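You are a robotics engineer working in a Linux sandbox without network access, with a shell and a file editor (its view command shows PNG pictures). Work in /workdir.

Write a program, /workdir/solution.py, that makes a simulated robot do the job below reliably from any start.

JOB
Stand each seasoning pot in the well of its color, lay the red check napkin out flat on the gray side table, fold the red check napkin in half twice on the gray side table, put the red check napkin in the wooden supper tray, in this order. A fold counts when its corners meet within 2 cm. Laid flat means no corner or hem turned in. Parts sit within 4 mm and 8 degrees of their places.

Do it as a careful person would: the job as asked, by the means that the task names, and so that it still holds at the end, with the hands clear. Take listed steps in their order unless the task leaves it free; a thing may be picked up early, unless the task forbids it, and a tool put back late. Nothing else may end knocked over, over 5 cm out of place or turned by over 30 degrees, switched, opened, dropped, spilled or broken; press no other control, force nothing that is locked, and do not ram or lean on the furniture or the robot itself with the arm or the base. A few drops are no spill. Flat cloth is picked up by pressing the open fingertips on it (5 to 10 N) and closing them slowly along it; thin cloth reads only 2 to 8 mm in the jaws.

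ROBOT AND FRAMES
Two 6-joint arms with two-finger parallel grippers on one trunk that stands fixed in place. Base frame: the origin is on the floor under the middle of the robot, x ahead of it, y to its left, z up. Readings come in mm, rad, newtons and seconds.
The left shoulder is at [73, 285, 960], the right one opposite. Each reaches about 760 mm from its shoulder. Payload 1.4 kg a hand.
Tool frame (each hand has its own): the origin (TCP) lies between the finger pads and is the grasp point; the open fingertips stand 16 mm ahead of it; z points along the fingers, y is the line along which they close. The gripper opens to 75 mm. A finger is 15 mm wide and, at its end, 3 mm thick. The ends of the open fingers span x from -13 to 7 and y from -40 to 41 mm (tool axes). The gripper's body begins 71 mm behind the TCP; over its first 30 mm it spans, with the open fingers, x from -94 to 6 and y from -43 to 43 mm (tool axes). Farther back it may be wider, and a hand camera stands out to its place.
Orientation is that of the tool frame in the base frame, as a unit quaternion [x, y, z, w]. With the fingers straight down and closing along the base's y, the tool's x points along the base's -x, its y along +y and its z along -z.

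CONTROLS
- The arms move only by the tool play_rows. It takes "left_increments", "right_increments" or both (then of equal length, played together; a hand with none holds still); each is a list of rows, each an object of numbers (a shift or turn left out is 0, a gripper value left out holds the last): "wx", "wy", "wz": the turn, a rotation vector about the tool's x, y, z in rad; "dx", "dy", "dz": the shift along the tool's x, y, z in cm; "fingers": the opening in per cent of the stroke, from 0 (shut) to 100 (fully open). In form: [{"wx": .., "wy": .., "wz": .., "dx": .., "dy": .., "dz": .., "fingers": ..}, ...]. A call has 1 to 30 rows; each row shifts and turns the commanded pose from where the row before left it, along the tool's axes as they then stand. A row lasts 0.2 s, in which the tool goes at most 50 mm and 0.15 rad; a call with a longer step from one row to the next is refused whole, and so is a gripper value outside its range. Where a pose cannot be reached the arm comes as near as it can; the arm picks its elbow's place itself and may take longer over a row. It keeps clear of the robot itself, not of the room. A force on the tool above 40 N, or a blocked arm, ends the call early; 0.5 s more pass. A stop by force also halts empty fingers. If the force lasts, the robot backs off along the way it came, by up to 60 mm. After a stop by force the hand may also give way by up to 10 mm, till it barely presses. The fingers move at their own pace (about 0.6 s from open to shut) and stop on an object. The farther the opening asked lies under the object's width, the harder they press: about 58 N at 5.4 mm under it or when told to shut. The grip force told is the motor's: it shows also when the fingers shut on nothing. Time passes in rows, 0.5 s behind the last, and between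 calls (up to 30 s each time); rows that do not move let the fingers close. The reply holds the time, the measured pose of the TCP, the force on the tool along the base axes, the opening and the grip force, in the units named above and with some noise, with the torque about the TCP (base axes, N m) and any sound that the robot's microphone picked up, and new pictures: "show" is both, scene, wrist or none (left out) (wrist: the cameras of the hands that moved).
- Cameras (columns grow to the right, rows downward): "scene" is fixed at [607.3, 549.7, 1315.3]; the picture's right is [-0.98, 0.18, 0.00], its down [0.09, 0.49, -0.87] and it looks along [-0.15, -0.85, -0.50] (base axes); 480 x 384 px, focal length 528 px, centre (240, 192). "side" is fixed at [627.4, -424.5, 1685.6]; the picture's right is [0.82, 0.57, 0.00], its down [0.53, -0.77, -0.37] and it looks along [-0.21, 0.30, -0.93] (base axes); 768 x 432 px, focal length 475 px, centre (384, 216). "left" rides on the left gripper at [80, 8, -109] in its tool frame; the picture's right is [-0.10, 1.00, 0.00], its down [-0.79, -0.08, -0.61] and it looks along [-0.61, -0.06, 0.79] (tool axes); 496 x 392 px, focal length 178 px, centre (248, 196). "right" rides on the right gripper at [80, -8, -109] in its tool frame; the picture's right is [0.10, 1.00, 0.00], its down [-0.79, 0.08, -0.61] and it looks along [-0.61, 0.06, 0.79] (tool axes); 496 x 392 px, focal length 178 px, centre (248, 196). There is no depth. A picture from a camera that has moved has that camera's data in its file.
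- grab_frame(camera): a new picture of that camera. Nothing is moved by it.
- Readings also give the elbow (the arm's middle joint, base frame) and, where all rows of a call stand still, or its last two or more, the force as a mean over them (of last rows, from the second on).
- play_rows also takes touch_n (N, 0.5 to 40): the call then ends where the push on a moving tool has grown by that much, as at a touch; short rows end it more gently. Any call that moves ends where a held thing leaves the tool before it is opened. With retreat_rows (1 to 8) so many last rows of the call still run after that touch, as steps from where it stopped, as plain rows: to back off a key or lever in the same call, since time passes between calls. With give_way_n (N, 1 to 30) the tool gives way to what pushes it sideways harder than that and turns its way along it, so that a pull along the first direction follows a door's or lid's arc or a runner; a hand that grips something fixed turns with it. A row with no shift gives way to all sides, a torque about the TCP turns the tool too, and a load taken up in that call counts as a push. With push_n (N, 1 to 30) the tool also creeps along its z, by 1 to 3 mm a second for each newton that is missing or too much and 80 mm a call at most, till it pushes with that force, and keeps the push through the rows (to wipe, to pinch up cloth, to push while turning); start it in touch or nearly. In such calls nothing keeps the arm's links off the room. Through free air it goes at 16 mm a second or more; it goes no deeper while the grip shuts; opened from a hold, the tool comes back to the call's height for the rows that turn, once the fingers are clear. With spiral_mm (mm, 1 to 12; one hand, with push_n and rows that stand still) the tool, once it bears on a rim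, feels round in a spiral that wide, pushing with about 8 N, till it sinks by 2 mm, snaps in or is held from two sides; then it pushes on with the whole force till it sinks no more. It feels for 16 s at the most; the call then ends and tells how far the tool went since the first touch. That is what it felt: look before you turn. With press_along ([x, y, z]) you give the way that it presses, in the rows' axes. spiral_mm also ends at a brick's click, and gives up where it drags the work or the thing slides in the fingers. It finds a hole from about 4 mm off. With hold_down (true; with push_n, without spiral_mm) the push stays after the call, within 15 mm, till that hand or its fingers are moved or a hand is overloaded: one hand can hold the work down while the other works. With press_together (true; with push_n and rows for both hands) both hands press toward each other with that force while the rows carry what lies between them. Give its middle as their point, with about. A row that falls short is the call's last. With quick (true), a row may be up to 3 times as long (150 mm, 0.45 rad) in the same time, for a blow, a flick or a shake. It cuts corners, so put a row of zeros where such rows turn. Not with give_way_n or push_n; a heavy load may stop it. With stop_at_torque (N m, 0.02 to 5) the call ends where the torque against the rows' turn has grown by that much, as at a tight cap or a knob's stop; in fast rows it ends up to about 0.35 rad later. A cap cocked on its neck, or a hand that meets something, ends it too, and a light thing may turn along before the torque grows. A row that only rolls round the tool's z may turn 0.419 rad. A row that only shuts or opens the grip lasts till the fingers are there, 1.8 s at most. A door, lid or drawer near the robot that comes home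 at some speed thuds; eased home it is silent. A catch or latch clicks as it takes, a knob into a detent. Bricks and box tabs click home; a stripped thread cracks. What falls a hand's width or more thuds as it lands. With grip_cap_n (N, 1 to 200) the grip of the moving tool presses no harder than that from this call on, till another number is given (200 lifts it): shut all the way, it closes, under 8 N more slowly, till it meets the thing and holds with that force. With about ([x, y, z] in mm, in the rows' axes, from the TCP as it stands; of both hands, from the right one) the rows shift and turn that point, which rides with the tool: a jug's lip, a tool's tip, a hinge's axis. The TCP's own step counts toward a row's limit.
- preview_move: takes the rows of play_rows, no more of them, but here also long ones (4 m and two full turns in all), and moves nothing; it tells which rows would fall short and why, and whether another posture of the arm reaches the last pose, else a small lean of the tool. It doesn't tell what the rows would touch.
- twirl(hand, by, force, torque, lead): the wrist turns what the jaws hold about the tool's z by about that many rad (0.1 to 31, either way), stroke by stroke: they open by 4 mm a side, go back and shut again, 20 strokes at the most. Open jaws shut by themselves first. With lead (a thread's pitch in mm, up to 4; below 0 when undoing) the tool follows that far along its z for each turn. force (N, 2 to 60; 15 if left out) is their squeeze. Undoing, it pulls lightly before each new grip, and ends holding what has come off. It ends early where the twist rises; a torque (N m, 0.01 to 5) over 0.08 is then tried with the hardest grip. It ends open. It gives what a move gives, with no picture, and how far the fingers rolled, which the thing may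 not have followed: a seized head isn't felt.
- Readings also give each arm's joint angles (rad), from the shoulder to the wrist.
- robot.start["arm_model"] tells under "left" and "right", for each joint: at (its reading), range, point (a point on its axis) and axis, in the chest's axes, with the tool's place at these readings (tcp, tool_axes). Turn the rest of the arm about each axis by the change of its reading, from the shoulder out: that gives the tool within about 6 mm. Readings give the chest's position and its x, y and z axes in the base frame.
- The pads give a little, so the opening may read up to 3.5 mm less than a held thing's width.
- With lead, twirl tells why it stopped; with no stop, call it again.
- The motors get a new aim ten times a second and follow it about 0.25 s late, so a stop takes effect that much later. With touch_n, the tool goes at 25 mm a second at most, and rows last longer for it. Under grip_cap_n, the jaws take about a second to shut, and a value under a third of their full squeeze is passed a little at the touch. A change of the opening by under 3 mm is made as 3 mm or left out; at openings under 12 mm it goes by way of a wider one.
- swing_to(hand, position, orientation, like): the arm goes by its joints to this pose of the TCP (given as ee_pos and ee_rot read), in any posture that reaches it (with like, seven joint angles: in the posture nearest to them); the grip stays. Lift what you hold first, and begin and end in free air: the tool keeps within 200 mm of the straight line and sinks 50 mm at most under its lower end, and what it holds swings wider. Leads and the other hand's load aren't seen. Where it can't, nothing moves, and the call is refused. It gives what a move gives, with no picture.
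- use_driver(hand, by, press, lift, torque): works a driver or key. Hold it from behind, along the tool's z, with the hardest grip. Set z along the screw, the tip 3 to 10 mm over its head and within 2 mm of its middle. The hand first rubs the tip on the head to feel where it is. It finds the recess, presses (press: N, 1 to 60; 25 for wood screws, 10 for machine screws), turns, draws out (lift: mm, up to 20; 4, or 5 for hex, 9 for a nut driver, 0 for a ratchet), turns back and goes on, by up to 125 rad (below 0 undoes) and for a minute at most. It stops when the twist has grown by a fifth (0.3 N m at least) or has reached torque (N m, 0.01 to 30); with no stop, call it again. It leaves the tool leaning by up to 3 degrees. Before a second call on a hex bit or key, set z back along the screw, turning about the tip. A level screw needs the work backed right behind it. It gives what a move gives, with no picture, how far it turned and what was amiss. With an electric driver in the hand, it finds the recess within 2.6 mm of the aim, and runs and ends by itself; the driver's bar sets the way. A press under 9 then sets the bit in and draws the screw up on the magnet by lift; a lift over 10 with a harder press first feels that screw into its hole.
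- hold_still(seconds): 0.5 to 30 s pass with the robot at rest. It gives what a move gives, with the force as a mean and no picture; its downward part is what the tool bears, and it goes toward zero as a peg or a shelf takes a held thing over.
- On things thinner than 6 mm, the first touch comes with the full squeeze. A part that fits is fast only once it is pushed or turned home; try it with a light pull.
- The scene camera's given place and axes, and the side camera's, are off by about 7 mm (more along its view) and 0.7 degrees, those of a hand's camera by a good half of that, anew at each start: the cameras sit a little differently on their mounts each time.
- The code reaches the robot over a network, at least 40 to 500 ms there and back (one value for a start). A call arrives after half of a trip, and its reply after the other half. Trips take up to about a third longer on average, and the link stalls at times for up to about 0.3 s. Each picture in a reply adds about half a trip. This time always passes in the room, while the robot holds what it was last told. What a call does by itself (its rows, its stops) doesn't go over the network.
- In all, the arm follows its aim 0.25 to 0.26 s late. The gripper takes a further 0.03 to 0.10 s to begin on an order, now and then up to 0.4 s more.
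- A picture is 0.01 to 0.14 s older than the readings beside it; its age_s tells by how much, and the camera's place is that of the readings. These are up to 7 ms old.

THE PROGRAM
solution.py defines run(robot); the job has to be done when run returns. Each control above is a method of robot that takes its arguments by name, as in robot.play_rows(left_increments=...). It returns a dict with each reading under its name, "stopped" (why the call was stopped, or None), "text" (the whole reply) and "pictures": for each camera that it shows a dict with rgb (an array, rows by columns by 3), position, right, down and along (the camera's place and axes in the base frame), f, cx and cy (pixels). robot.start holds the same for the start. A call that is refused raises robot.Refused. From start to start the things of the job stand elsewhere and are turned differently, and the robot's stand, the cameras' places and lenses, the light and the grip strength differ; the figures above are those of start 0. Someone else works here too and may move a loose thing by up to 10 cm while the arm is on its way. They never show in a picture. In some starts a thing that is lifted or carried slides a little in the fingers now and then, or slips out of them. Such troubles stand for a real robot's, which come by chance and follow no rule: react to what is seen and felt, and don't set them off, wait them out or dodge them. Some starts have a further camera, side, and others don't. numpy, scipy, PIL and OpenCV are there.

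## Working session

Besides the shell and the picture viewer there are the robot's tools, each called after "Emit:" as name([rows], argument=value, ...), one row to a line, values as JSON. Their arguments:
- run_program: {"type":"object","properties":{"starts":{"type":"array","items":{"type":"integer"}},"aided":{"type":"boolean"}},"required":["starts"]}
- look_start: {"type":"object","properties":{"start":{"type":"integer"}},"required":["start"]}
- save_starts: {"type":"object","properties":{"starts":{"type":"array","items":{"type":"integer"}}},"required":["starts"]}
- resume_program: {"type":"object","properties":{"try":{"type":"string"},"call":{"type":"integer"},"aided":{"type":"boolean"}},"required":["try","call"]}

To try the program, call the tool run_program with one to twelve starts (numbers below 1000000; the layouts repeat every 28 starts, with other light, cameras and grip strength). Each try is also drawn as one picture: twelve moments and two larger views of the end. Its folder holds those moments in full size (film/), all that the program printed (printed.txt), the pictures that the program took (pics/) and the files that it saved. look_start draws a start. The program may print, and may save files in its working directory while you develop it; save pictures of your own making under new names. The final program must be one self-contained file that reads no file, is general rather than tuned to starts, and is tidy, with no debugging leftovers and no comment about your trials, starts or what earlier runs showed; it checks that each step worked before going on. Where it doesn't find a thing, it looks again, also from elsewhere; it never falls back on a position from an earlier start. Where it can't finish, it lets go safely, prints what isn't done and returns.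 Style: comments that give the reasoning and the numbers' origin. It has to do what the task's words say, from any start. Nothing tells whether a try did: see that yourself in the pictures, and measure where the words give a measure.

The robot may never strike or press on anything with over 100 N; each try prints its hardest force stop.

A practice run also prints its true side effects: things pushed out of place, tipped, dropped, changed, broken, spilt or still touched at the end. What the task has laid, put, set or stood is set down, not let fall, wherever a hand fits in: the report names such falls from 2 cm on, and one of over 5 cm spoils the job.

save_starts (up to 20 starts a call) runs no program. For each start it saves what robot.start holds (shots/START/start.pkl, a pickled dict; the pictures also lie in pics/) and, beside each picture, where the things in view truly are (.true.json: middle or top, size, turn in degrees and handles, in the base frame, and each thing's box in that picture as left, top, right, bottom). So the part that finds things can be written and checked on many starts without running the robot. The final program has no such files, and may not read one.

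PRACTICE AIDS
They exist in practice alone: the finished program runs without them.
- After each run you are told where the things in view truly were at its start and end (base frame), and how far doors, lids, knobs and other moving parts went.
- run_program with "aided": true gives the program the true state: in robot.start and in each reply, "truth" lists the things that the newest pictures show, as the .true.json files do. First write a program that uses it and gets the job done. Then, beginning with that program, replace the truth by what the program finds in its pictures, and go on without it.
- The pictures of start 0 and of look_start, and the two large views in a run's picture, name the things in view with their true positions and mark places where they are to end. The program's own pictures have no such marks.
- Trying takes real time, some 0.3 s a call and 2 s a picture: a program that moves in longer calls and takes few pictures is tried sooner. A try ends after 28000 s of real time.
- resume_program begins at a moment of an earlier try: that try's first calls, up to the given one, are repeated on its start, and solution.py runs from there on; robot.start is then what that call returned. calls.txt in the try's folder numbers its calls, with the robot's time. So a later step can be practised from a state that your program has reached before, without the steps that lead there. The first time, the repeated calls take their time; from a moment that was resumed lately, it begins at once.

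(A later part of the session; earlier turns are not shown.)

```bash
cd /workdir; cat src/60_clothsight.py src/70_clothmoves.py
```

```text
# ---------------------------------------------------------- seeing the napkin
CHECK, CHECKS = 14.8, 20   # the napkin has 20 by 20 checks: red where two stripes cross, pink on one, white on none


def disc(pixels):
    return cv2.getStructuringElement(cv2.MORPH_ELLIPSE, (pixels, pixels))


class Sight:
    """A level region seen from above, each point in the view that looks down on it most steeply."""

    def __init__(self, views, low, high, z):
        # The two hands' views disagree by some mm, so only those of the last hand are joined.
        planes = [Map(view, low, high, z, 1.5) for view in views if view.name == views[-1].name]
        self.plane, self.xy = planes[0], planes[0].xy
        merit = np.array([cv2.erode(plane.seen, disc(5)) / (1 + (plane.lean(self.xy) ** 2).sum(2)) for plane in planes])
        best = merit.argmax(0)[None, ..., None]
        self.rgb = np.take_along_axis(np.array([plane.rgb for plane in planes]), best, 0)[0]
        self.seen = (merit.max(0) > 0).astype(np.float32)
        u, v = chroma(cv2.GaussianBlur(self.rgb, (0, 0), 0.7))
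        tinted = (u > 0.22) & (v < 0.28) & (self.seen > 0)   # wood is yellower
        closed = cv2.morphologyEx(np.pad(tinted, 20).astype(np.uint8), cv2.MORPH_CLOSE, disc(19))[20:-20, 20:-20]
        self.reddish = cv2.morphologyEx(closed, cv2.MORPH_OPEN, disc(5))
        count, labels, stats, _ = cv2.connectedComponentsWithStats(self.reddish)
        self.cloth = (labels == 1 + stats[1:, 4].argmax() if count > 1 else labels > 0).astype(np.float32)
        self.points = self.xy[self.cloth > 0]
        self.area = len(self.points) * 1.5 ** 2
        # The number of stripes at each point. Red has u near 1.3, and pink a third of that.
        red = np.percentile(u[self.cloth > 0], 88) if self.area else 1.3
        self.stripes = (np.interp(u / red, [0.06, 0.33, 0.9], [0, 1, 2]) * tinted.any() * (v < 0.35) * self.seen).astype(np.float32)
        self.patches = patches(self)
        # Raised cloth is displaced differently in each view, which breaks the checks where two of them meet.
        self.parts = [Sight([view], low, high, z) for view in views if len(views) > 1]

    def read(self, layer, xy):
        return self.plane.read(layer, np.asarray(xy)[..., :2])

    def shift_in(self, view, point):
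        """How far the cloth round `point` lies from here in another view, and how badly the two match."""
        near = Sight([view], point - 60, point + 60, self.plane.z)
        weight = near.seen * np.exp(-0.5 * ((near.xy - point[:2]) ** 2).sum(2) / 25 ** 2)
        shifts = np.mgrid[-13:14, -13:14].reshape(2, -1).T   # the pattern repeats after two checks
        misfit = np.array([(weight * (near.stripes - self.read(self.stripes, near.xy - shift)) ** 2).sum()
                           for shift in shifts]) / (weight.sum() + 1e-6)
        return at(shifts[misfit < misfit.min() + 0.01].mean(0), 0), misfit.min()

    def outline(self, point, along, out):
        """Points of the napkin's outline from `point` on, 5 mm apart, until it turns off by 35 degrees."""
        offsets = [0.0] * 5
        for s in range(5, 300, 5):
            across = offsets[-1] + np.arange(-12, 13)
            inside = self.read(self.cloth, point + s * along + across[:, None] * out) > 0.5
            offset = across[0] + inside.sum()
            if not inside[:3].all() or inside[-3:].any() or abs(offset - offsets[-5]) > 17:
                break
            offsets.append(offset)
        return point + 5 * np.arange(len(offsets) - 4)[:, None] * along + np.array(offsets[4:])[:, None] * out


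def junctions(sight):
    """Places where a red, a white and two pink checks meet, and the direction to the red one."""
    step = sight.plane.step
    grid = np.mgrid[-7:8, -7:8].transpose(1, 2, 0) * step
    window = (np.linalg.norm(grid, axis=2) < 10.6).astype(np.float32)
    window /= window.sum()
    level = sight.stripes - 1
    angles = np.arange(0, 360, 10)
    misfit = []
    for angle in angles:
        pattern = np.tanh(grid @ rot_z(np.radians(angle - 45))[:2, :2] / 2.5).mean(2).astype(np.float32)
        misfit.append((window * pattern ** 2).sum() - 2 * cv2.filter2D(level, -1, window * pattern))
    misfit = np.array(misfit) + cv2.filter2D(level ** 2, -1, window)
    least = misfit.min(0)
    i, j = np.nonzero((least < 0.14) & (least == cv2.erode(least, disc(11))))
    # Places and directions between the samples come from weighted means round each minimum.
    weight = np.exp(-misfit / 0.03).astype(np.float32)
    sums = [cv2.blur(layer, (5, 5))[i, j] for layer in
            (weight.sum(0), weight.sum(0)[..., None] * sight.xy, np.tensordot(weight, circle(36), (0, 0)))]
    places, reds = sums[1] / sums[0][:, None], unit(sums[2])
    # At a hem the table passes for a white check, but not for a pink one.
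    across = 8 * reds[:, ::-1] * [-1, 1]
    true = np.minimum(sight.read(sight.stripes, places + across), sight.read(sight.stripes, places - across)) > 0.45
    return places[true], reds[true]


STEPS = np.array([[1, 0], [0, 1], [-1, 0], [0, -1]])


def linked(places, reds):
    """Which junctions are neighbours. Only the sides of whole checks count, so that a link
    does not jump from one layer of cloth to another that happens to lie alike."""
    way = places[None] - places[:, None]
    along = unit(way)
    slant = (along * reds[:, None]).sum(2)
    mirrored = reds[:, None] - 2 * slant[..., None] * along   # a neighbour's red check is the mirror image
    links = ((abs(np.linalg.norm(way, axis=2) - CHECK) < 4.5) & (abs(abs(slant) - 0.69) < 0.23)
             & ((mirrored * reds[None]).sum(2) > 0.9))
    links = (links & links.T).astype(np.float32)
    diagonal = (links @ links == 2) & ~np.eye(len(places), dtype=bool)
    return (links > 0) & (diagonal.astype(np.float32) @ links > 0)


class Patch:
    """A piece of the napkin whose checks can be followed without a break. `nodes` holds, for each
    junction's column and row, its place and the directions of rising columns and rows there.
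    `hems` holds, for each of the STEPS, the junctions in the last line before a hem."""

    def __init__(self, sight, places, reds, links, seed, taken):
        self.nodes = {}
        queue = [((0, 0), seed)]
        for index, k in queue:
            if index not in self.nodes and not taken[k]:
                axes = rot_z(np.radians(bearing(reds[k]) - bearing((-1.0) ** np.array(index))))[:2, :2].T
                self.nodes[index], taken[k] = (places[k], axes), True
                queue += [(tuple(index + STEPS[(STEPS @ axes @ (places[j] - places[k])).argmax()]), j)
                          for j in np.flatnonzero(links[k])]
        self.hems = []
        for out in STEPS:
            last = [index for index in self.nodes if tuple(index + out) not in self.nodes
                    and abs(self.hem_depth(sight, index, out) - CHECK) < 4.5]
            lines = [out @ index for index in last]
            self.hems.append([index for index in last if out @ index == max(lines, key=lines.count)])

    def lines(self):
        """For each of the STEPS, how many of them lead to the last line of junctions."""
        return np.array([out @ hem[0] if hem else max(out @ index for index in self.nodes)
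                         for out, hem in zip(STEPS, self.hems)])

    def around(self, index, reach=2.0):
        """The place at this column and row, which need not be whole, and the steps to the next ones."""
        offsets = np.array(list(self.nodes)) - index
        weight = 1 / (1 + ((offsets / reach) ** 2).sum(1, keepdims=True)) ** 2
        places = np.array([place for place, _ in self.nodes.values()])
        fit = np.linalg.lstsq(weight * np.c_[np.ones(len(offsets)), offsets], weight * places, rcond=None)[0]
        return fit[0], fit[1:]

    def hem_depth(self, sight, index, out):
        """How far beyond a junction, in the grid's direction `out`, the checks end on the bare table; or 0."""
        place, axes = self.nodes[index]
        red = (-1.0) ** np.array(index)   # towards the stripes
        along = (red * (out == 0)) @ axes
        depths = np.arange(3, 28.0)
        lines = place + depths[:, None, None] * (out @ axes) + CHECK / 2 * np.array([[-1], [0.7], [1], [1.3]]) * along
        stripes = sight.read(sight.stripes, lines)
        plain, striped, level = stripes[:, 0], stripes[:, 1:].mean(1), 1 + (red @ out > 0)
        if (sight.read(sight.seen, lines).min() < 0.9 or max(striped[-7:].mean(), plain[-7:].mean()) > 0.25
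                or abs(striped[:7].mean() - level) > 0.5 or abs(plain[:7].mean() - level + 1) > 0.45):
            return 0
        return depths[3] + (striped[3:] > 0.4 * striped[2:7].mean()).sum() - 0.5


def patches(sight):
    """All patches, the largest first."""
    places, reds = junctions(sight)
    links = linked(places, reds)
    taken = ~links.any(1)
    found = [Patch(sight, places, reds, links, seed, taken) for seed in np.argsort(-links.sum(1)) if not taken[seed]]
    return sorted(found, key=lambda patch: -len(patch.nodes))


# ------------------------------------------------------------- handling cloth
TIP = np.array([6.0, 0, 16])   # the end of the fingers' edge that touches first when the hand leans
CLOTH_Z = TABLE_Z + 3
# The orientations a hand may take, as heading, lean and tilt in the frame of the cloth it holds.
# The ridge that a pinch raises runs along that frame's x at the headings 0 and 180.
ANGLE_GRID = np.mgrid[-180:180:15, 4:69:8, -45:46:15].reshape(3, -1).T
TURNS = np.array([aim(heading, lean) @ rot_x(np.radians(tilt)) for heading, lean, tilt in ANGLE_GRID])
HOVER = 80.0   # over the cloth, where a hand is clear of any heap
PINCH_OPENING, RIDGE_OPENING = 44.0, 73.0
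BARRED = 1e4   # the cost of what cannot be done


def degrees_between(A, B):
    """The angles between all orientations of one stack and all of another."""
    return np.degrees(np.arccos(np.clip((A.reshape(-1, 9) @ B.reshape(-1, 9).T - 1) / 2, -1, 1)))


def tip(rig, hand):
    p, R = rig.tool(hand)
    return p + R @ TIP


def tip_pose(point, R):
    return point - R @ TIP, R


class Station:
    """A point on the way of one or both hands: where their fingertips are, how the cloth between
    the fingers is turned, and how much it matters that they don't twist it. The hands in `strokes` bear
    on the table, and need room along a straight stroke from there: upwards for a pinch, which takes
    both fingertips, or sideways for smoothing, which takes the one that goes ahead."""

    def __init__(self, tips, frame, care=1.0, strokes=(), lean=None):
        self.tips, self.frame, self.care, self.strokes, self.lean = tips, frame, care, dict(strokes), lean

    def choices(self, rig, hand, opening):
        """The orientations that the arm reaches and that have room, their costs, and the arm's balls."""
        stroke, across = self.strokes.get(hand, np.zeros(3)), TURNS[:, :, 1] @ self.frame.T
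        if stroke[2]:
            k = np.flatnonzero((ANGLE_GRID[:, 2] == 0) & (ANGLE_GRID[:, 1] > 10))
        else:
            k, opening = np.flatnonzero((across @ stroke) * across[:, 2] < 1), 25
        points = [self.tips[hand] + s * self.strokes[hand] for s in (1, 0.5) if hand in self.strokes] + [self.tips[hand]]
        for point in points:
            p, R = tip_pose(point, self.frame @ TURNS[k])
            q = posture(hand, p - rig.cal.shift(hand, R), R)[0] - rig.cal.joint_error(hand, HOME_JOINTS)
            reached = np.minimum(q - JOINT_MIN, JOINT_MAX - q).min(1) > 0.06
            k, elbow = k[reached], q[reached, 2]
        poses = [tip_pose(point, self.frame @ TURNS[k]) for point in points]
        gap = np.min([np.minimum(rig.clearance(hand, pose, opening), over_work(rig, hand_points(hand, pose, opening)))
                      for pose in poses], 0)
        twist, _, tilt = np.degrees(np.arcsin(TURNS[k, :, 1].T.clip(-1, 1)))
        lean = ((ANGLE_GRID[k, 1] - 12) / 30 if self.lean is None
                else (np.degrees(np.arctan2(TURNS[k, 0, 2], -TURNS[k, 2, 2])) - self.lean) / 10)
        cost = self.care * ((twist / 20) ** 2 + (tilt / 35) ** 2) + lean ** 2 + 4 * ramp(elbow, 0.85, 0.55) + 4 * ramp(gap, 16, 4)
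        balls = np.concatenate([arm_balls(hand, pose) for pose in poses[::-1]], -2)
        return poses[0][1][gap > 4], cost[gap > 4], balls[gap > 4]


def over_work(rig, points):
    """The least gap between a hand's points and the tray's walls or, but for the fingers, the table."""
    u, v, z = np.moveaxis(within(rig.cal.tray, points), -1, 0)
    outside = np.maximum(abs(u) - TRAY_HALF[0], abs(v) - TRAY_HALF[1])
    inside = np.minimum(BAY_HALF[0] - abs(u - BAY[0]), BAY_HALF[1] - abs(v))
    return np.minimum(np.max([outside, inside, z - TRAY_RIM_Z], 0).min(-1), z[..., FINGER_POINTS:].min(-1) - CLOTH_Z)


def plan_way(rig, stations, opening, held=False, margin=0):
    """The cost and each hand's poses at all stations; None if there is no such way.
    With `held`, the way goes on from the hands' present orientations.

    Each hand's cheapest chain of orientations is found by dynamic programming. The hands take
    turns at it, each keeping clear of the other's last chain."""
    choices = {}
    for i in np.argsort([not station.strokes for station in stations], kind="stable"):
        for hand in stations[i].tips:
            choices[hand, i] = stations[i].choices(rig, hand, opening)
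            if not len(choices[hand, i][0]):
                return None
    hands, chosen, costs = list(stations[-1].tips), {}, {}
    for hand in hands * len(hands):
        total, before, back = np.zeros(1), rig.goal(hand)[1][None] if held else None, {}
        for i in [i for i, station in enumerate(stations) if hand in station.tips]:
            R, cost, balls = choices[hand, i]
            other = OTHER[hand], i
            if other in choices:
                # At first the other hand is only known to need room round its fingertips.
                theirs = choices[other][2]
                gap = gap_between(balls, theirs[chosen[other]] if other in chosen else theirs[0, :1] + [0, 0, 30, 15]) - margin
                cost = cost + 2 * ramp(gap, 15, 0) + np.maximum(-gap, 0) + BARRED * (gap < -6)
            turn = np.zeros((1, len(R))) if before is None else degrees_between(before, R)
            ways = total[:, None] + (turn / 25) ** 2 + BARRED * (turn > 55)
            back[i], total, before = ways.argmin(0), ways.min(0) + cost, R
        k, costs[hand] = total.argmin(), total.min()
        for i in reversed(back):
            chosen[hand, i], k = k, back[i][k]
    if max(costs.values()) > BARRED:
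        return None
    return sum(costs.values()), [{hand: tip_pose(point, choices[hand, i][0][chosen[hand, i]])
                                  for hand, point in station.tips.items()} for i, station in enumerate(stations)]


def taking(tips, frame, care):
    """The stations for pinching these points, one hand after the other. The hand that holds already may lean aside."""
    stations, holding = [], {}
    for hand, point in tips.items():
        stations.append(Station({**holding, hand: point}, frame, 2 * care, {hand: HOVER * UP}))
        holding[hand] = point + 10 * UP
    return stations


def paths(way):
    return {hand: [poses[hand] for poses in way] for hand in way[0]}


def held_way(rig, stations, opening):
    """A way on from here for what the hands hold, which the robot itself agrees with; or None."""
    for margin in (0, 12, 24):
        plan = plan_way(rig, stations, opening, True, margin)
        if plan and rig.allows(paths(plan[1])):
            return plan[1]
    return None


def follow(rig, way, step=20):
    """Go through these poses. If the cloth slips from one hand, the other still has to set it down."""
    while way:
        stopped = rig.move(paths(way), step=step)
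        if not stopped:
            return
        if "left the tool" not in stopped:
            raise Trouble(stopped)
        far = [sum(np.linalg.norm(rig.tool(hand)[0] - poses[hand][0]) for hand in poses) for poses in way]
        way = way[min(np.argmin(far) + 1, len(way) - 1):]


def press_way(hand, point, R):
    """Leaning fingers skid outwards under a push straight down; a push that leans back as much doesn't."""
    out = outward(hand, point)
    return unit(-UP - sum(d * np.tan(share * np.arcsin(R[:, 2] @ d)) for d, share in ((out, 0.8), (np.cross(UP, out), 0.4))))


def press_cloth(rig, hand, rows, newtons, **options):
    R = rig.tool(hand)[1]
    way = press_way(hand, tip(rig, hand), R)
    rig.play({hand: rows}, push_n=-newtons * way[2], press_along=(way @ R).tolist(), **options)


def holds_cloth(rig, hand):
    return 0.4 < rig.opening(hand) < 15   # empty fingers read 0, one thickness about 1


def touch(rig, hand, point, R, opening, newtons):
    """From above, press the open fingertips on this point of the cloth."""
    way = press_way(hand, point, R)
    near = tip_pose(point + 5 * way / way[2], R)
    rig.go({hand: [(near[0] + 25 * UP, R)]}, opening=opening)
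    rig.go({hand: [near]}, step=12)
    rig.settle(hand, near, 1.5)
    press_cloth(rig, hand, [{}] * 5, newtons)
    # The soft wrist comes to rest askew, and a finger that bears harder would drag the cloth from under the other.
    tilts = []
    for _ in range(4):
        R = rig.tool(hand)[1]
        tilt = np.arcsin(R[2, 1])
        tilts.append(np.degrees(tilt))
        if abs(tilt) < np.radians(0.25):
            break
        turn = -tilt * np.cross(R[:, 1], UP) @ R
        press_cloth(rig, hand, [dict(zip(("wx", "wy", "wz"), turn.clip(-0.08, 0.08))), {}], newtons, about=TIP.tolist())
    LOG('   pressed', hand, within(rig.room, point)[:2], ANGLES(R), tip(rig, hand) - point, 'tilts', np.array(tilts), rig.reading[hand + '_moment'])


def closing(rig, hand, opening, stride):
    """Rows that close the fingers to this opening, by `stride` mm each."""
    start = min(rig.opening(hand), 75)
    return [{"fingers": mm / 0.75} for mm in np.linspace(start, opening, 2 + int(abs(start - opening) / stride))[1:]]


def pinch(rig, hand, point, R, inward=np.zeros(3)):
    """Press the fingertips on the cloth, shut them and lift a little. True if they hold it.
    The second attempt is firmer, and is made `inward` of the first."""
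    for again in (0, 1):
        touch(rig, hand, point + again * inward, R, PINCH_OPENING + 6 * again, 6 + 3 * again)
        press_cloth(rig, hand, closing(rig, hand, 0, 12), 6 + 3 * again)
        rig.move({hand: [tip_pose(tip(rig, hand) + 8 * UP, R)]}, step=10)
        LOG('   pinched', tip(rig, hand) - point, 'w', rig.opening(hand), 't', rig.reading['t'])
        if holds_cloth(rig, hand):
            return True
    return False


def take_crest(rig, hand, point, R, opening=RIDGE_OPENING, narrow=25, height=13):
    """Raise a ridge and take it by its crest. Shut any further on the table, one finger would
    slip before the other and the upper layer over the lower one, which would spoil a fold."""
    touch(rig, hand, point, R, opening, 8)
    press_cloth(rig, hand, closing(rig, hand, narrow, 12), 8)
    crest = tip_pose(point + (height - 3) * UP, R)
    rig.move({hand: [crest]}, step=10)
    rig.settle(hand, crest, 1)
    rig.play({hand: closing(rig, hand, 0, 4)})
    LOG('   crest', tip(rig, hand) - point, 'w', rig.opening(hand), 't', rig.reading['t'])
    return holds_cloth(rig, hand)


def take(rig, way, opening, sight=None, grab=pinch):
    """Grab the cloth as planned by `taking`. With the `sight` that the plan rests on, each hand first looks
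    from close by where its point really is. Returns the points taken; if one hand fails, both
    let go, and it returns None."""
    hands = list(way[-1])
    turns = {hand: poses[hand][1] for hand, poses in zip(hands, way)}
    points = {hand: poses[hand][0] + poses[hand][1] @ TIP for hand, poses in zip(hands, way)}
    for hand in hands[::-1] if sight else ():
        rig.travel(hand, tip_pose(points[hand] + HOVER * UP, turns[hand]), opening=opening)
        shift, misfit = sight.shift_in(rig.look(hand), points[hand])
        LOG('   close', hand, shift[:2], round(misfit, 2))
        if misfit < 0.2:   # flat cloth matches to 0.05; what stands up does not match at all
            points[hand] = points[hand] + shift
        if hand != hands[0]:
            rig.park(hand)
    for i, hand in enumerate(hands):
        if i:
            follow(rig, [{hands[0]: tip_pose(points[hands[0]] + 10 * UP, way[1][hands[0]][1])}])
        rig.travel(hand, tip_pose(points[hand] + HOVER * UP, turns[hand]), opening=opening)
        if not (rig.allows({hand: [tip_pose(points[hand], turns[hand])]}) and grab(rig, hand, points[hand], turns[hand])):
            let_go(rig, hands[i::-1])
            return None
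    return points


def let_go(rig, hands, opening=36):
    rig.grip({hand: opening for hand in hands})
    withdraw(rig, hands)


def unpinch(rig, hand, stroke):
    """Press, ease the grip and slide along `stroke`, which draws the pinch's ridge flat."""
    press_cloth(rig, hand, [{}] * 4, 5)
    slide = dict(zip(("dx", "dy", "dz"), stroke @ rig.tool(hand)[1] / 120))
    press_cloth(rig, hand, [{"fingers": 14 / 0.75}] + 12 * [slide], 4)


def withdraw(rig, hands):
    """Draw open fingers back along themselves, and up."""
    for hand in hands:
        p, R = rig.tool(hand)
        ways = [[(first, R), (at(first - back * outward(hand, p), max(first[2], 835)), R)]
                for first in (p - 25 * R[:, 2] + 10 * UP, p + 30 * UP) for back in (0, 25, 60, -25)]
        rig.go({hand: max(ways, key=lambda way: min(min(rig.slack(hand, pose), rig.clearance(hand, pose, rig.opening(hand)) / 30, 0.1)
                                                    for pose in way))}, step=20)
```

```bash
cd /workdir; cat src/75_spread.py src/80_fold.py
```

```text
# ------------------------------------------------------- spreading the napkin
TABLE_FRONT = -250.0      # in the room's frame, as are all places below
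FREE_MIDDLES = (313, 335, 352)   # y of the napkin's middle: between the tray and the neighbours, or more to the left
HANG_Z = 1040.0           # the napkin's length over the table
LEAST_SPAN = 85.0         # between two pinches, which only hands that lean apart can manage
CORNER_INSET = 55.0       # a pinch nearer to a corner leaves it curled
# The ways of the fingertips (x, height) that lay a hanging napkin down, away from the robot (1) or
# towards it (-1). They go farther than its length, so that its trailing hem is dragged straight.
LAYING = {1: ((-262, 297), (-258, 215), (-228, 140), (-170, 80), (-100, 42), (-35, 20), (10, 12), (34, 6)),
          -1: ((60, 297), (70, 215), (15, 185), (-50, 140), (-115, 80), (-165, 28), (-198, 12), (-228, 6))}
LIKING = {1: 60, -1: -80}   # only the way out passes over the table's edge, which irons the napkin
STROKE = 62.0             # the cloth in a pinch's ridge, and on from there towards the corner
HEAP_LAYING = ((50, 297), (60, 215), (15, 175), (-60, 125), (-125, 60), (-170, 12))


def survey_cloth(rig):
    """These views cover the free table from both sides, without the hand in the way."""
    views = []
    rig.grip({hand: 75 for hand in SIDE})
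    rig.park_both()
    for hand, tour in (("left", [(-20, 410, -15)]), ("right", [(-150, 300, 5), (-40, 280, 10), (70, 320, 15)])):
        poses = [rig.vantage(hand, place(rig.room, [x, y, TABLE_Z]), 960, heading, 0) for x, y, heading in tour]
        views += [rig.look_from(hand, pose) for pose in poses if pose]
        rig.park(hand)
    return Sight(views, place(rig.room, [-290, 100, 0]), place(rig.room, [WALLS[0], 520, 0]), CLOTH_Z - 1)


class Hold:
    """Two points to pinch. The napkin is laid down with the side `out` ahead."""

    def __init__(self, merit, points, out, on_hem):
        self.merit, self.out, self.on_hem = merit, unit(at(out, 0)), on_hem
        self.points = [at(point, CLOTH_Z) for point in points]
        self.wide = on_hem and np.linalg.norm(points[1] - points[0]) > 160


def on_table(rig, points):
    return points[within(rig.room, np.c_[points, 0 * points[:, 0]])[:, 0] > TABLE_FRONT + 14]


def hem_holds(rig, sight):
    """Holds on hems that lie in the open, as far apart as these can be followed."""
    for patch in sight.patches:
        for k, hem in enumerate(patch.hems):
            if len(hem) < 2:
                continue
            out = unit(np.mean([STEPS[k] @ patch.nodes[index][1] for index in hem], 0))
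            along = np.array([-out[1], out[0]])
            line, ends, corners = [patch.nodes[index][0] for index in hem], np.zeros(2), np.zeros(2, bool)
            for i, sign in enumerate((-1, 1)):
                step, side = STEPS[(k + sign) % 4], patch.hems[(k + sign) % 4]
                last = max(hem, key=lambda index: step @ index)
                missing = step @ np.subtract(side[0], last) if len(side) > 1 else -1
                corners[i] = 0 <= missing < 5
                if corners[i]:
                    ends[i] = sign * patch.nodes[last][0] @ along + CHECK * (1 + missing) - CORNER_INSET
                else:
                    line += list(sight.outline(patch.nodes[last][0] + CHECK * out, sign * along, out) - CHECK * out)
                    ends[i] = max(sign * along @ point for point in line) - 12
            # A short straight edge without a corner may as well be a fold.
            if not corners.any() and len(hem) < 10:
                continue
            if not corners.all():
                ends += corners * np.clip(135 - ends.sum(), 0, 12)
                ends -= ~corners * max(ends.sum() - (CHECK * CHECKS - 2 * CORNER_INSET), 0) / (~corners).sum()
            line = np.array(sorted(line, key=lambda point: point @ along))
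            points = np.array([s * along + np.interp(s, line @ along, line @ out) * out for s in ends * [-1, 1]])
            if ends.sum() > LEAST_SPAN and len(on_table(rig, points)) == 2:
                yield Hold(7 * len(hem) + ends.sum() + 45 * corners.sum(), points, out, True)


def footprint(rig, sight):
    """Points of the table that have cloth on them. What stands up also hides the table behind it,
    but another piece of table in each view."""
    solid = np.all([(part.reddish > 0) | (part.seen < 1) for part in [sight] + sight.parts], 0)
    return on_table(rig, sight.xy[solid & (sight.cloth > 0)])


def heap_holds(rig, sight, inset):
    """Holds on any two ends of whatever lies there."""
    cloth = footprint(rig, sight)
    ends = [cloth[abs(s - s.max() + inset) < 19].mean(0) for s in circle(16) @ cloth.T]
    for i, j in zip(*np.triu_indices(16, 4)):
        across = np.cross(UP, at(ends[j] - ends[i], 0))
        if j - i <= 12 and np.linalg.norm(across) > LEAST_SPAN and abs(unit(across)[0]) > 0.5:
            yield Hold(0.5 * np.linalg.norm(across), (ends[i], ends[j]), across * np.sign(across[0]), False)


def pair(middle, line, width, **options):
    """A station with both hands on a level line of this bearing, from the right hand to the left one."""
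    return Station({hand: middle + SIDE[hand] * width / 2 * towards(line) for hand in SIDE},
                   rot_z(np.radians(line - 90)), **options)


class Spreading:
    """Lifting the napkin by a hold, stretching it, and laying it down in the direction `lead` at this y."""

    def __init__(self, rig, hold, lead, y):
        self.rig, self.hold, self.lead, self.y = rig, hold, lead, y
        self.care = 1 if hold.on_hem else 0.03
        self.across = 90 + np.degrees(rig.room[2])
        left = np.cross(UP, lead * hold.out) if hold.on_hem else towards(self.across)
        self.tips = dict(zip(SIDE, sorted(hold.points, key=lambda point: -point @ left)))

    def hanging(self, width):
        return pair(place(self.rig.room, [-110, self.y, HANG_Z]), self.across, width, care=0.4 * self.care)

    def lifting(self, tips):
        """The napkin is peeled off the table before it is turned, since dragging it sideways would roll it up."""
        middle, chord = (tips["left"] + tips["right"]) / 2, tips["left"] - tips["right"]
        line, width, top = bearing(chord), np.linalg.norm(chord), self.hanging(0).tips["left"]
        peel = -self.hold.out if self.hold.on_hem else (top - middle) / 100
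        points = [at(middle + back * peel, z) for back, z in ((0, 810), (20, 890), (45, 965), (70, HANG_Z))]
        turned = [pair(point, line, width, care=0.4 * self.care) for point in points]
        turned += [pair(points[-1] + s * (top - points[-1]), line + s * wrap(self.across - line), width, care=0.4 * self.care)
                   for s in (1 / 3, 2 / 3)]
        return turned + [self.hanging(width)]

    def laying(self, width):
        strokes = {hand: SIDE[hand] * STROKE * towards(self.across) for hand in SIDE}
        return [pair(place(self.rig.room, [x, self.y, CLOTH_Z + z]), self.across, width, care=self.care * (0.4 + ramp(z, 200, 50)),
                     strokes=strokes if z < 8 and self.hold.wide else ())
                for x, z in (LAYING[self.lead] if self.hold.on_hem else HEAP_LAYING)]

    def plan(self):
        """Plan the whole way, and return its cost."""
        chord = self.tips["left"] - self.tips["right"]
        plan = abs(wrap(self.across - bearing(chord))) < 105 and plan_way(   # the arms cannot cross
            self.rig, taking(self.tips, rot_z(np.radians(bearing(chord) - 90)), self.care) + self.lifting(self.tips)
            + self.laying(np.linalg.norm(chord)), PINCH_OPENING)
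        cost, self.way = plan or (BARRED, None)
        return cost

    def pull_taut(self):
        """Move the hands apart until they lag, which they do by 1 mm for each newton. Returns their span."""
        rig, width = self.rig, span(self.rig)
        while width < 330 and width - span(rig) < 7 and all(holds_cloth(rig, hand) for hand in SIDE):
            width += 12
            plan = plan_way(rig, [self.hanging(width)], 10, held=True)
            if not plan:
                break
            follow(rig, plan[1], step=12)
        LOG('   taut', round(width), round(span(rig)), rig.opening('left'), rig.opening('right'))
        return span(rig) - 3

    def run(self, sight):
        """False if the napkin could not be taken by this hold."""
        rig, hold = self.rig, self.hold
        tips = take(rig, self.way[:2], PINCH_OPENING, sight if hold.on_hem else None,
                    partial(pinch, inward=-8 * hold.on_hem * hold.out))
        if not tips:
            return False
        up = self.lifting(tips)
        way = held_way(rig, up + self.laying(np.linalg.norm(tips["left"] - tips["right"])), PINCH_OPENING)
        if not way:
            let_go(rig, SIDE)
            return False
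        follow(rig, way[:len(up)], step=25)
        width = self.pull_taut()
        DEBUG_LOOK(rig, 'taut')
        if not all(holds_cloth(rig, hand) for hand in SIDE):
            raise Trouble("the napkin has slipped")
        downs = (held_way(rig, self.laying(narrower), PINCH_OPENING) for narrower in np.arange(width, 70, -25))
        follow(rig, next(filter(None, downs), way[len(up):]), step=15)
        DEBUG_LOOK(rig, 'low')
        if hold.wide:
            # One hand smooths its corner while the other one holds the hem.
            unpinch(rig, "right", -STROKE * towards(self.across))
            press_cloth(rig, "right", [{}] * 3, 10, hold_down=True)
            unpinch(rig, "left", STROKE * towards(self.across))
            withdraw(rig, SIDE)
        else:
            let_go(rig, SIDE)
        return True


def span(rig):
    return np.linalg.norm(tip(rig, "left") - tip(rig, "right"))


def choose_spreading(rig, sight, whim, failed):
    """The most promising way to spread the napkin that the arms can manage, or None. When the
    promising ones have not helped, chance gets a say of about `whim` in their merits."""
    options = [(hold.merit + LIKING[lead], hold, lead)
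               for part in [sight] + sight.parts for hold in hem_holds(rig, part) for lead in (1, -1)]
    options += [(hold.merit, hold, -1) for hold in heap_holds(rig, sight, 31 + 6 * min(len(failed), 3))]
    options = [(merit + whim * rig.dice.normal(), hold, lead) for merit, hold, lead in options
               if all(np.linalg.norm(np.mean(hold.points, 0) - np.mean(other.points, 0)) > 18 for other in failed)]
    best = -np.inf, None
    for merit, hold, lead in sorted(options, key=lambda option: -option[0])[:30]:
        for y in FREE_MIDDLES if merit - 10 > best[0] else ():
            spreading = Spreading(rig, hold, lead, y)
            cost = spreading.plan()
            if cost < BARRED and merit - 0.6 * cost > best[0]:
                best = merit - 0.6 * cost, spreading
            if cost < 70:
                break
    return best[1]


def cheapest(plans):
    plans = [plan for plan in plans if plan]
    LOG('   plans', [round(plan[0]) for plan in plans])
    return min(plans, key=lambda plan: plan[0])[1] if plans else None


def fetch(rig, sight):
    """Draw the napkin, by its leading part, to where both hands reach it."""
    cloth = footprint(rig, sight)
    shift = place(rig.room, [-110, FREE_MIDDLES[0], 0]) - at(cloth.mean(0), 0)
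    point = at(cloth[cloth @ shift[:2] >= np.percentile(cloth @ shift[:2], 40)].mean(0), CLOTH_Z)
    ends = [point + 60 * UP, point + shift + 60 * UP, point + shift + 25 * unit(shift) + 15 * UP]
    way = cheapest(plan_way(rig, taking({hand: point}, np.eye(3), 0.02) + [Station({hand: end}, np.eye(3), 0.02) for end in ends],
                            PINCH_OPENING) for hand in SIDE)
    if not way or not take(rig, way[:1], PINCH_OPENING):
        return False
    follow(rig, way[1:])
    let_go(rig, way[0])
    return True


def set_down(rig):
    """After any trouble with the napkin: bring it down on the free table with one hand, and park both."""
    holding = [hand for hand in SIDE if holds_cloth(rig, hand)]
    for hand in SIDE:
        if hand not in holding[-1:]:
            let_go(rig, [hand])
            rig.park(hand)
    for hand in holding[-1:]:
        start, end = tip(rig, hand), place(rig.room, [-130, FREE_MIDDLES[0] + 60 * SIDE[hand], CLOTH_Z + 15])
        points = [at(start, max(start[2], 900)), at(end + [120, 0, 0], max(start[2], 900)), end + [70, 0, 90], end]
        way = held_way(rig, [Station({hand: point}, np.eye(3), 0.02) for point in points], PINCH_OPENING)
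        if not way:
            raise Trouble("there is no way to set the napkin down")
        follow(rig, way)
        let_go(rig, [hand])
        rig.park(hand)


# --------------------------------------------------------- folding the napkin
# A pinch across the line of a fold raises a ridge on it. Lifted by that, the napkin hangs in two
# equal halves, and it is laid down with the crease ahead, along this way (travel, height).
FOLD_LAYING = ((0, 165), (50, 142), (100, 122), (150, 85), (190, 35), (205, 9))
TRAY_LAYING = ((0, 165), (15, 135), (60, 115), (110, 80), (150, 35), (165, 9))


class Laying:
    """Taking a ridge of bearing `line` at `tips`, turning it by `turn`, and laying it down at `end`,
    going towards `lead`. The fingers tilt to point back along the cloth, which then need not bend."""

    def __init__(self, rig, tips, line, turn, end, lead, tilt=40, profile=FOLD_LAYING):
        self.rig, self.line, self.turn, self.lead, self.tilt = rig, line, turn, lead, tilt
        self.points = [end + (s - profile[-1][0]) * towards(lead) + z * UP for s, z in profile]
        self.cost, self.way = plan_way(rig, taking(tips, rot_z(np.radians(line)), 10) + self.stations(tips), RIDGE_OPENING) or (BARRED, None)

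    def stations(self, tips):
        middle = sum(tips.values()) / len(tips)

        def station(point, turned, tilted):
            R = rot_z(np.radians(turned * self.turn))
            frame = rot(np.radians(tilted * self.tilt) * np.cross(UP, towards(self.lead))) @ R @ rot_z(np.radians(self.line))
            return Station({hand: point + R @ (p - middle) for hand, p in tips.items()}, frame, 3)

        up = [station(at(middle + s * (self.points[0] - middle), z), s, 0) for s, z in ((0, 830), (0, 912), (1 / 3, 918), (2 / 3, 918))]
        return up + [station(point, 1, min(i / 3, 1)) for i, point in enumerate(self.points)]

    def run(self, sight, grab=take_crest):
        rig, hands = self.rig, list(self.way[-1])
        LOG('   lay', round(self.cost), 'turn', round(self.turn), 'lead', round(self.lead), within(rig.room, self.points[-1])[:2])
        tips = take(rig, self.way[:len(hands)], RIDGE_OPENING, sight, grab)
        way = tips and held_way(rig, self.stations(tips), 20)
        if not way:
            if tips:
                let_go(rig, hands)
            return False
        follow(rig, way[:5], step=15)
        DEBUG_LOOK(rig, 'hang')
        follow(rig, way[5:], step=15)
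        LOG('   end', [int(np.degrees(np.arcsin(rig.tool(hand)[1][2, 1]))) for hand in hands])
        let_go(rig, hands, 16)
        return True


def best(layings):
    layings = sorted(layings, key=lambda laying: laying.cost)
    LOG('   costs', [round(laying.cost) for laying in layings])
    return layings[0] if layings and layings[0].way else None


def grid_frame(patch, heading):
    """The middle of a patch, its step that leads towards `heading`, and how many of them lead to its last line."""
    lines = patch.lines()
    middle = (lines[:2] - lines[2:]) / 2
    k = (STEPS @ patch.around(middle, 5)[1] @ towards(heading)[:2]).argmax()
    return middle, STEPS[k], (lines[k] + lines[k - 2]) / 2


def folding(rig, tips, line, lead, ends):
    """The best way to fold along the line of this bearing, so that the crease comes to one of the `ends`."""
    lead += np.degrees(rig.room[2])
    return best(Laying(rig, tips, line, wrap(2 * (lead + 90 - line)) / 2, place(rig.room, at(end, CLOTH_Z)), lead) for end in ends)


def first_fold(rig, sight, lead=180):
    patch = sight.patches[0]
    middle, left, _ = grid_frame(patch, 90)
    tips = {hand: at(patch.around(middle + SIDE[hand] * 8 * left)[0], CLOTH_Z) for hand in SIDE}
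    LOG('FOLD1', patch.lines(), [within(rig.room, p)[:2] for p in tips.values()])
    laying = folding(rig, tips, bearing(tips["left"] - tips["right"]), lead, [(x, FREE_MIDDLES[0]) for x in ((-205, -175) if lead else (-80,))])
    return bool(laying) and laying.run(sight, pinch)


def second_fold(rig, sight, depth=3.0):
    patch = sight.patches[0]
    middle, out, half = grid_frame(patch, 0)
    point, steps = patch.around(middle + (half - depth) * out, 3)
    LOG('FOLD2', patch.lines(), within(rig.room, at(point, 0))[:2])
    x = within(rig.room, at(point, 0))[0]
    laying = folding(rig, {"right": at(point, CLOTH_Z + 1)}, bearing(out @ steps), -90, [(x, 225)])
    return bool(laying) and laying.run(sight)


def to_tray(rig, sight, bite=45, narrow=22, height=8):
    patch = sight.patches[0]
    middle, ahead, _ = grid_frame(patch, -90)
    point, steps = patch.around(middle, 3)
    out = unit(at(ahead @ steps, 0))
    edge = at(point, CLOTH_Z + 1) + out * (sight.read(sight.cloth, at(point, 0) + np.arange(120)[:, None] * out) > 0.5).sum()
    LOG('TRAY', patch.lines(), within(rig.room, edge)[:2])
    opening = bite + 12
    lead = -90 + np.degrees(rig.cal.tray[2])
    laying = best(Laying(rig, {"right": edge - (bite - opening / 2) * out}, bearing(out) + 90, wrap(lead - bearing(out)),
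                         place(rig.cal.tray, BAY + [0, -60, 4]), lead, tilt, TRAY_LAYING) for tilt in (25,))
    return bool(laying) and laying.run(sight, partial(take_crest, opening=opening, narrow=narrow, height=height))
```

```bash
cd /workdir; cat dev/e48.py dev/cloth3.py dev/devtools.py; cat dev/e39.py
```

```text
CAL_RUN = '076'
X = np.array([1., 0, 0]); Y = np.array([0, 1., 0])
def press_both(rig, rows, newtons):
    way = np.mean([press_way(h, tip(rig, h), rig.tool(h)[1]) @ rig.tool(h)[1] for h in rows], 0)
    rig.play(rows, push_n=newtons, press_along=unit(way).tolist())

def sym(rig, tag, c0):
    c = TRUE(rig, 'right') + [3, 0, 0]; L, R = tip(rig, 'left'), tip(rig, 'right'); d = unit(at(L - R, 0)); n = np.cross(d, UP)
    def mirror(p): return p - 2 * ((p - R) @ n) * n
    LOG('  ', tag, 'w', rig.opening('left'), rig.opening('right'), 'tips', within(rig.room, L), within(rig.room, R), 'moved', (c - c0)[:, :2].round().astype(int).tolist(), 'err out', (mirror(c[3]) - c[2])[:2].round(), 'in', (mirror(c[0]) - c[1])[:2].round())

def second(rig, sight, sp):
    patch = sight.patches[0]
    middle, left, _ = grid_frame(patch, 90); _, out, _ = grid_frame(patch, 180); c0 = rig.corners + [3, 0, 0]
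    tips = {hand: at(patch.around(middle + SIDE[hand] * sp['half'] * left)[0], CLOTH_Z + 1) for hand in SIDE}
    line = bearing(tips["left"] - tips["right"]); mid = (tips['left'] + tips['right']) / 2; x, y = within(rig.room, mid)[:2]
    width = np.linalg.norm(tips['left'] - tips['right']) + sp['stretch']
    def st(x, z, tilt):
        return Station({h: W(rig, x, y + SIDE[h] * width / 2, CLOTH_Z + z) for h in SIDE}, rot_y(np.radians(tilt)) @ rot_z(np.pi / 2), 6)
    ups = [st(x, 70, 0), st(x, 170, 0), st((x - 280) / 2, 170, 0)]
    lay = [st(x, z, 35 * s) for x, z, s in ((-280, 170, 0), (-280, 70, 0.5), (-240, 45, 1), (-160, 22, 1), (-65, 10, 1))]
    first = Station(tips, rot_z(np.radians(line)), 20, {h: 50 * UP for h in SIDE})
    cost, way = plan_way(rig, [first] + ups + lay, 73, margin=0)
    LOG('cost', cost, [[ANGLES(p[h][1]) for p in way[::2]] for h in SIDE])
    for h, (p, R) in way[0].items():
        rig.travel(h, (p + 70 * UP, R), opening=73)
        shift, misfit = sight.shift_in(rig.look(h), tips[h]); LOG('   close', h, shift[:2], round(misfit, 2))
        tips[h] = tips[h] + shift * (misfit < .25)
        touch(rig, h, tips[h], R, 73, sp['N'])
    sym(rig, 'pressed', c0)
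    for _ in range(3):
        press_both(rig, {h: closing(rig, 'left', sp['narrow'], sp['stride']) for h in SIDE}, sp['N'])
        if not rig.reading['stopped']: break
    sym(rig, 'ridge', c0)
    d = towards(line)
    crest = {h: tip_pose(at(tip(rig, h) + ((tips[h] - tip(rig, h)) @ d) * d * sp['back'], CLOTH_Z + sp['up']), way[0][h][1]) for h in SIDE}
    rig.move({h: [crest[h]] for h in SIDE}, step=10)
    for h in SIDE: rig.settle(h, crest[h], 1)
    sym(rig, 'raised', c0); rig.look('right')
    for _ in range(3):
        if not rig.play({h: closing(rig, 'left', 0, 5) for h in SIDE}): break
    sym(rig, 'shut', c0); rig.look('right')
    follow(rig, way[1:5], step=15); DEBUG_LOOK(rig, 'hang'); rig.look('right')
    follow(rig, way[5:], step=12)
    let_go(rig, SIDE, 16)
def peek(rig, tag, x=-130, y=320):
    rig.travel('right', rig.vantage('right', W(rig, x + 45, y, 740), 880, 5, 0), opening=75); rig.look('right'); return CORN(rig, tag)
def run(robot):
    rig = dev_start(robot)
    sp = NEXT(eval(open('/workdir/cache/specs').read())); LOG(sp)
    sight = survey_cloth(rig); out = [CORN(rig, 'before')[:2]]
    second(rig, sight, sp)
    rig.park_both(); out.append(peek(rig, 'laid'))
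    print(sp, *out)


def W(rig, x, y, z): return place(rig.room, [x, y, z])
def NAP(rig, tag=''):
    t = {t['name']: t for t in LAST_TRUTH[0] or [] if 'centre' in t}.get('red check napkin')
    if t is None: LOG('   NAP', tag, None); return
    c = np.array(t['own_corners'], float); rig.corners = c; rig.open = t.get('lies_open') or 0
    LOG('NAP', tag, 'view', _n[0], (c - at(rig.room, 0)).round().astype(int).tolist(), t.get('lies_open'), t.get('top_z'), 'sides', np.linalg.norm(c - np.roll(c, 1, 0), axis=1).round().astype(int).tolist(), 't', rig.reading['t'], 'real', round(time.time() - T0), 'call', _calls[0])
    return c
def DEBUG_LOOK(rig, tag):
    rig.look('scene'); NAP(rig, tag)
_calls = [0]
def dev_start(robot):
    rig = dev_rig(robot)
    if robot.start['t'] == 0:
        try: seat_pots(rig)
        except Trouble as e: print('POTS', e)
        rig.park('right')
        pickle.dump((rig.cal.state, rig.cal.cov, rig.fixed), open(f'/workdir/cache/{START}.pkl', 'wb'))
    rig.handled = None; rig.grip({'right': 75}, grip_cap_n=200)
    LOG('CLOTH'); return rig

def CORN(rig, tag):
    c = NAP(rig, tag)
    if c is None: return 'none'
    D = np.linalg.norm(c[:, None] - c[None], axis=2); d = np.sort(D[np.triu_indices(4, 1)])
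    return d.round().astype(int).tolist()
def FLAT(rig):
    c = rig.corners
    return rig.open > 0.95 and np.linalg.norm(c - np.roll(c, 1, 0), axis=1).min() > 281
def NEXT(specs):
    f = '/workdir/cache/counter'; k = int(open(f).read()); open(f, 'w').write(str(k + 1)); LOG('SPEC', k); return specs[k % len(specs)]
def TRUE(rig, hand='scene'):
    g = rig.robot.grab_frame(camera=hand)
    return np.array([t for t in g['truth'] if t['name'] == 'red check napkin'][0]['own_corners'], float)
def edge_pinch(rig, hand, edge, inw, R, d, newtons):
    opening = d + 14
    p = edge + (d - opening / 2) * inw
    rig.travel(hand, tip_pose(p + 50 * UP, R), opening=opening)
    touch(rig, hand, p, R, opening, newtons)
    s = np.sign(R[:, 1] @ inw); n = 4
    press_cloth(rig, hand, [{"fingers": f / .75, 'dy': s * opening / n / 20} for f in np.linspace(opening, 0, n + 1)[1:]], newtons)
    p = at(tip(rig, hand), CLOTH_Z); rig.move({hand: [tip_pose(p + 8 * UP, R)]}, step=10)
    LOG('   edge', hand, rig.opening(hand), p - edge); rig.look(hand)
    return p


# ---- development only
import pickle, time, os, json
np.set_printoptions(precision=1, suppress=True, linewidth=170)
T0 = time.time()
def save_cal(rig): pickle.dump((rig.cal.state, rig.cal.cov, rig.fixed), open('cal.pkl', 'wb'))
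import re
START = int(re.search(r'start(\d+)', os.getcwd()).group(1))
CAL_RUN = None
def dev_rig(robot):
    if robot.start['t'] == 0:
        rig = Rig(robot); rig.calibrate(); save_cal(rig)
        pickle.dump((rig.cal.state, rig.cal.cov, rig.fixed), open(f'/workdir/cache/{START}.pkl', 'wb'))
        return rig
    state, cov, fixed = pickle.load(open(f'/workdir/runs/{CAL_RUN}_start{START}/cal.pkl' if CAL_RUN else f'/workdir/cache/{START}.pkl', 'rb'))
    robot.start['pictures'] = {n: None for n in fixed}
    rig = Rig(robot); rig.cal.state, rig.cal.cov = state, cov; rig.room = rig.cal.tray.copy()
    rig.pots = {c: well_top(rig, c) for c in COLOURS}
    return rig
_look = Rig.look
_n = [0]
def _dev_look(self, name):
    g = self.robot.grab_frame(camera=name)
    view = View(name, g['pictures'][name], self.reading)
    self.cal.pose_view(view)
    if name in SIDE: view.hide_hand(view.tool, view.opening)
    _n[0] += 1; LAST_TRUTH[0] = g.get('truth')
    os.makedirs('views', exist_ok=True)
    pickle.dump(dict(name=name, picture=g['pictures'][name], reading={k: v for k, v in self.reading.items() if k not in ('pictures', 'truth', 'arm_model')}, camera=view.camera, tool=getattr(view, 'tool', None),
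                     tools={h: self.tool(h) for h in SIDE}, truth=g.get('truth'), tray=self.cal.tray.copy()), open(f'views/{_n[0]:03d}_{name}.pkl', 'wb'))
    return view
Rig.look = _dev_look
_logf = open('log.txt', 'a')
def LOG(*a): print(*a, file=_logf, flush=True)
def ANGLES(R):
    d = R @ [0, 1, 0]; return int(round(np.degrees(np.arctan2(-d[0], d[1])))), int(round(np.degrees(np.arccos(-R[2, 2]))))
def DEBUG_HOVER(rig, colour, hover, foot):
    v = rig.look('right'); T = {t['name']: t for t in LAST_TRUTH[0] or [] if 'centre' in t}
    if colour + ' seasoning pot' in T and 'wooden supper tray' in T:
        W = np.array(T['wooden supper tray']['centre'][:2]) + WELLS[COLOURS.index(colour), :2]; P = T[colour + ' seasoning pot']
        p, R = rig.tool('right')
        LOG('hover', colour, 'true off', np.array(P['centre']) - at(W, 797.5), 'tilt', P['tilt'], 'tray', rig.cal.tray[:2] - T['wooden supper tray']['centre'][:2])
LAST_TRUTH = [None]
_play = Rig.play
def _dev_play(self, rows, **o):
    r = _play(self, rows, **o)
    if r: LOG('   STOP', list(rows), r[:90], self.reading['t'])
    if re.search('short|reach|itself|other', self.reading['text']): LOG('   TEXT', [l[:200] for l in self.reading['text'].split('\n') if re.search('short|reach|itself|other', l)])
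    snd = [l for l in self.reading['text'].split('\n') if 'sound' in l or 'heard' in l or 'thud' in l]
    if snd: LOG('   SOUND', snd, self.reading['t'])
    return r
Rig.play = _dev_play
CAL_RUN = '076'
def swivel(rig, sight, turn, goal):
    patch = sight.patches[0]
    middle, left, _ = grid_frame(patch, 90); _, out, _ = grid_frame(patch, 0)
    centre, steps = patch.around(middle, 5); centre = at(centre, CLOTH_Z)
    line = bearing(left @ steps); turn = turn + 90 - line
    pins = {h: at(patch.around(middle + SIDE[h] * (7.5 * left - np.sign(turn) * 2.5 * out))[0], CLOTH_Z) for h in SIDE}
    def stations(depth):
        return [Station({h: centre + s * (goal - centre) + rot_z(np.radians(s * turn)) @ (p - centre) - depth[h] * UP for h, p in pins.items()},
                        rot_z(np.radians(line + s * turn)), 0.5) for s in np.linspace(0, 1, 7)]
    plan = plan_way(rig, stations({h: 0 for h in SIDE}), 10)
    LOG('SWIVEL', plan and round(plan[0]), plan and [[ANGLES(p[h][1]) for p in plan[1][::3]] for h in SIDE])
    way = plan[1]; depth = {}
    for h in SIDE:
        p, R = way[0][h]
        rig.travel(h, (p + 60 * UP, R), opening=0)
        rig.go({h: [(p + 8 * UP, R)]}, step=12); rig.settle(h, (p + 8 * UP, R), 1.5)
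        press_cloth(rig, h, [{}] * 6, 4); depth[h] = CLOTH_Z - tip(rig, h)[2] + 5
        LOG('   pin', h, tip(rig, h) - pins[h])
        rig.move({h: [(p + 15 * UP, R)]}, step=10)
    way = [{h: (p - depth[h] * UP, R) for h, (p, R) in poses.items()} for poses in way]
    for k in range(0, 7, 2):
        follow(rig, way[max(k - 1, 0):k + 1], step=8); LOG('   at', [(tip(rig, h) - (way[k][h][0] + way[k][h][1] @ TIP)) for h in SIDE])
    withdraw(rig, SIDE)
def run(robot):
    rig = dev_start(robot)
    sight = survey_cloth(rig); a = CORN(rig, 'before')
    swivel(rig, sight, 90, W(rig, -85, 330, CLOTH_Z))
    sight = survey_cloth(rig); print(a[:2], CORN(rig, 'turned')[:2])
```

```bash
cd /workdir; cat dev/e34.py; cat dev/ops.py; python3 dev/ops.py 076 2>&1 | head -120
```

```text
def spread_until(rig, hist, ops=6):
    failed, whim, last = [], 0, 0
    for op in range(ops + 1):
        sight = survey_cloth(rig); found = sight.patches; NAP(rig, f'op{op}'); hist.append(rig.open)
        LOG('   patches', [len(p.nodes) for p in found], found and [len(h) for h in found[0].hems])
        if FLAT(rig) or op == ops: return sight
        n = len(found[0].nodes) if found else 0
        whim = 0 if n > last + 10 or op == 0 else whim + 25; last = max(last, n)
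        try:
            sp = choose_spreading(rig, sight, whim, failed)
            if not sp: hist.append('fetch'); fetch(rig, sight); failed = []; continue
            hist.append(('wide' if sp.hold.wide else 'hem' if sp.hold.on_hem else 'heap') + '%+d' % sp.lead)
            LOG('OP', hist[-1], sp.y, [within(rig.room, p)[:2].round().tolist() for p in sp.hold.points])
            if sp.run(sight): failed = []
            else: failed.append(sp.hold); hist.append('miss')
        except Trouble as e:
            LOG('TROUBLE', e); hist.append('(' + str(e)[:40] + ')'); set_down(rig)
def run(robot):
    rig = dev_start(robot); hist = []
    try:
        sight = spread_until(rig, hist)
        if rig.open > 0.92:
            hist.append(first_fold(rig, sight, 180 * (START % 2))); sight = survey_cloth(rig); hist.append(CORN(rig, 'fold1')[:2])
    except Trouble as e: LOG('TROUBLE', e); hist.append(str(e))
    print(*hist)
# ops.py run start:op ... : log lines and pictures of single operations
from lib import *
ims=[];lab=[]
for a in sys.argv[2:]:
    s,op=a.split(':');op=int(op);d=f'/workdir/runs/{sys.argv[1]}_start{s}';L=open(d+'/log.txt').read().split('\n')
    i=[k for k,l in enumerate(L) if l.startswith(f'NAP op{op} ')][0];j=([k for k,l in enumerate(L) if l.startswith(f'NAP op{op+1} ')]+[len(L)-1])[0]
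    print('==',a);n0=int(L[i].split()[3]);n1=int(L[j].split()[3]) if L[j] else 999
    for l in L[i+1:j]:
        l=re.sub(r' +',' ',l);l=re.sub(r"tilts.*| 't'.*| t \d.*|view \d+|sides.*|hand would fall short: |\(1 is at the shoulder\)|the arm ",'',l)
        if not re.match(' patches| close',l): print(l[:105])
    for f in sorted(glob.glob(d+'/views/*scene.pkl')):
        if n0<int(f.split('/')[-1][:3])<n1:
            v=load_view(f);c=v.project(np.array(v.truth['red check napkin']['centre'],float)).astype(int);im=np.pad(bgr(v.image*1.2),((130,130),(130,130),(0,0)))[c[1]+10:c[1]+230,c[0]+20:c[0]+240];ims.append(cv2.resize(im,(330,330)));lab.append(a)
mont(ims,cols=4,labels=lab)
Traceback (most recent call last):
  File "/workdir/dev/ops.py", line 14, in <module>
    mont(ims,cols=4,labels=lab)
    ~~~~^^^^^^^^^^^^^^^^^^^^^^^
  File "/workdir/dev/mont.py", line 5, in mont
    H=max(i.shape[0] for i in ims);W=max(i.shape[1] for i in ims)
ValueError: max() iterable argument is empty
```

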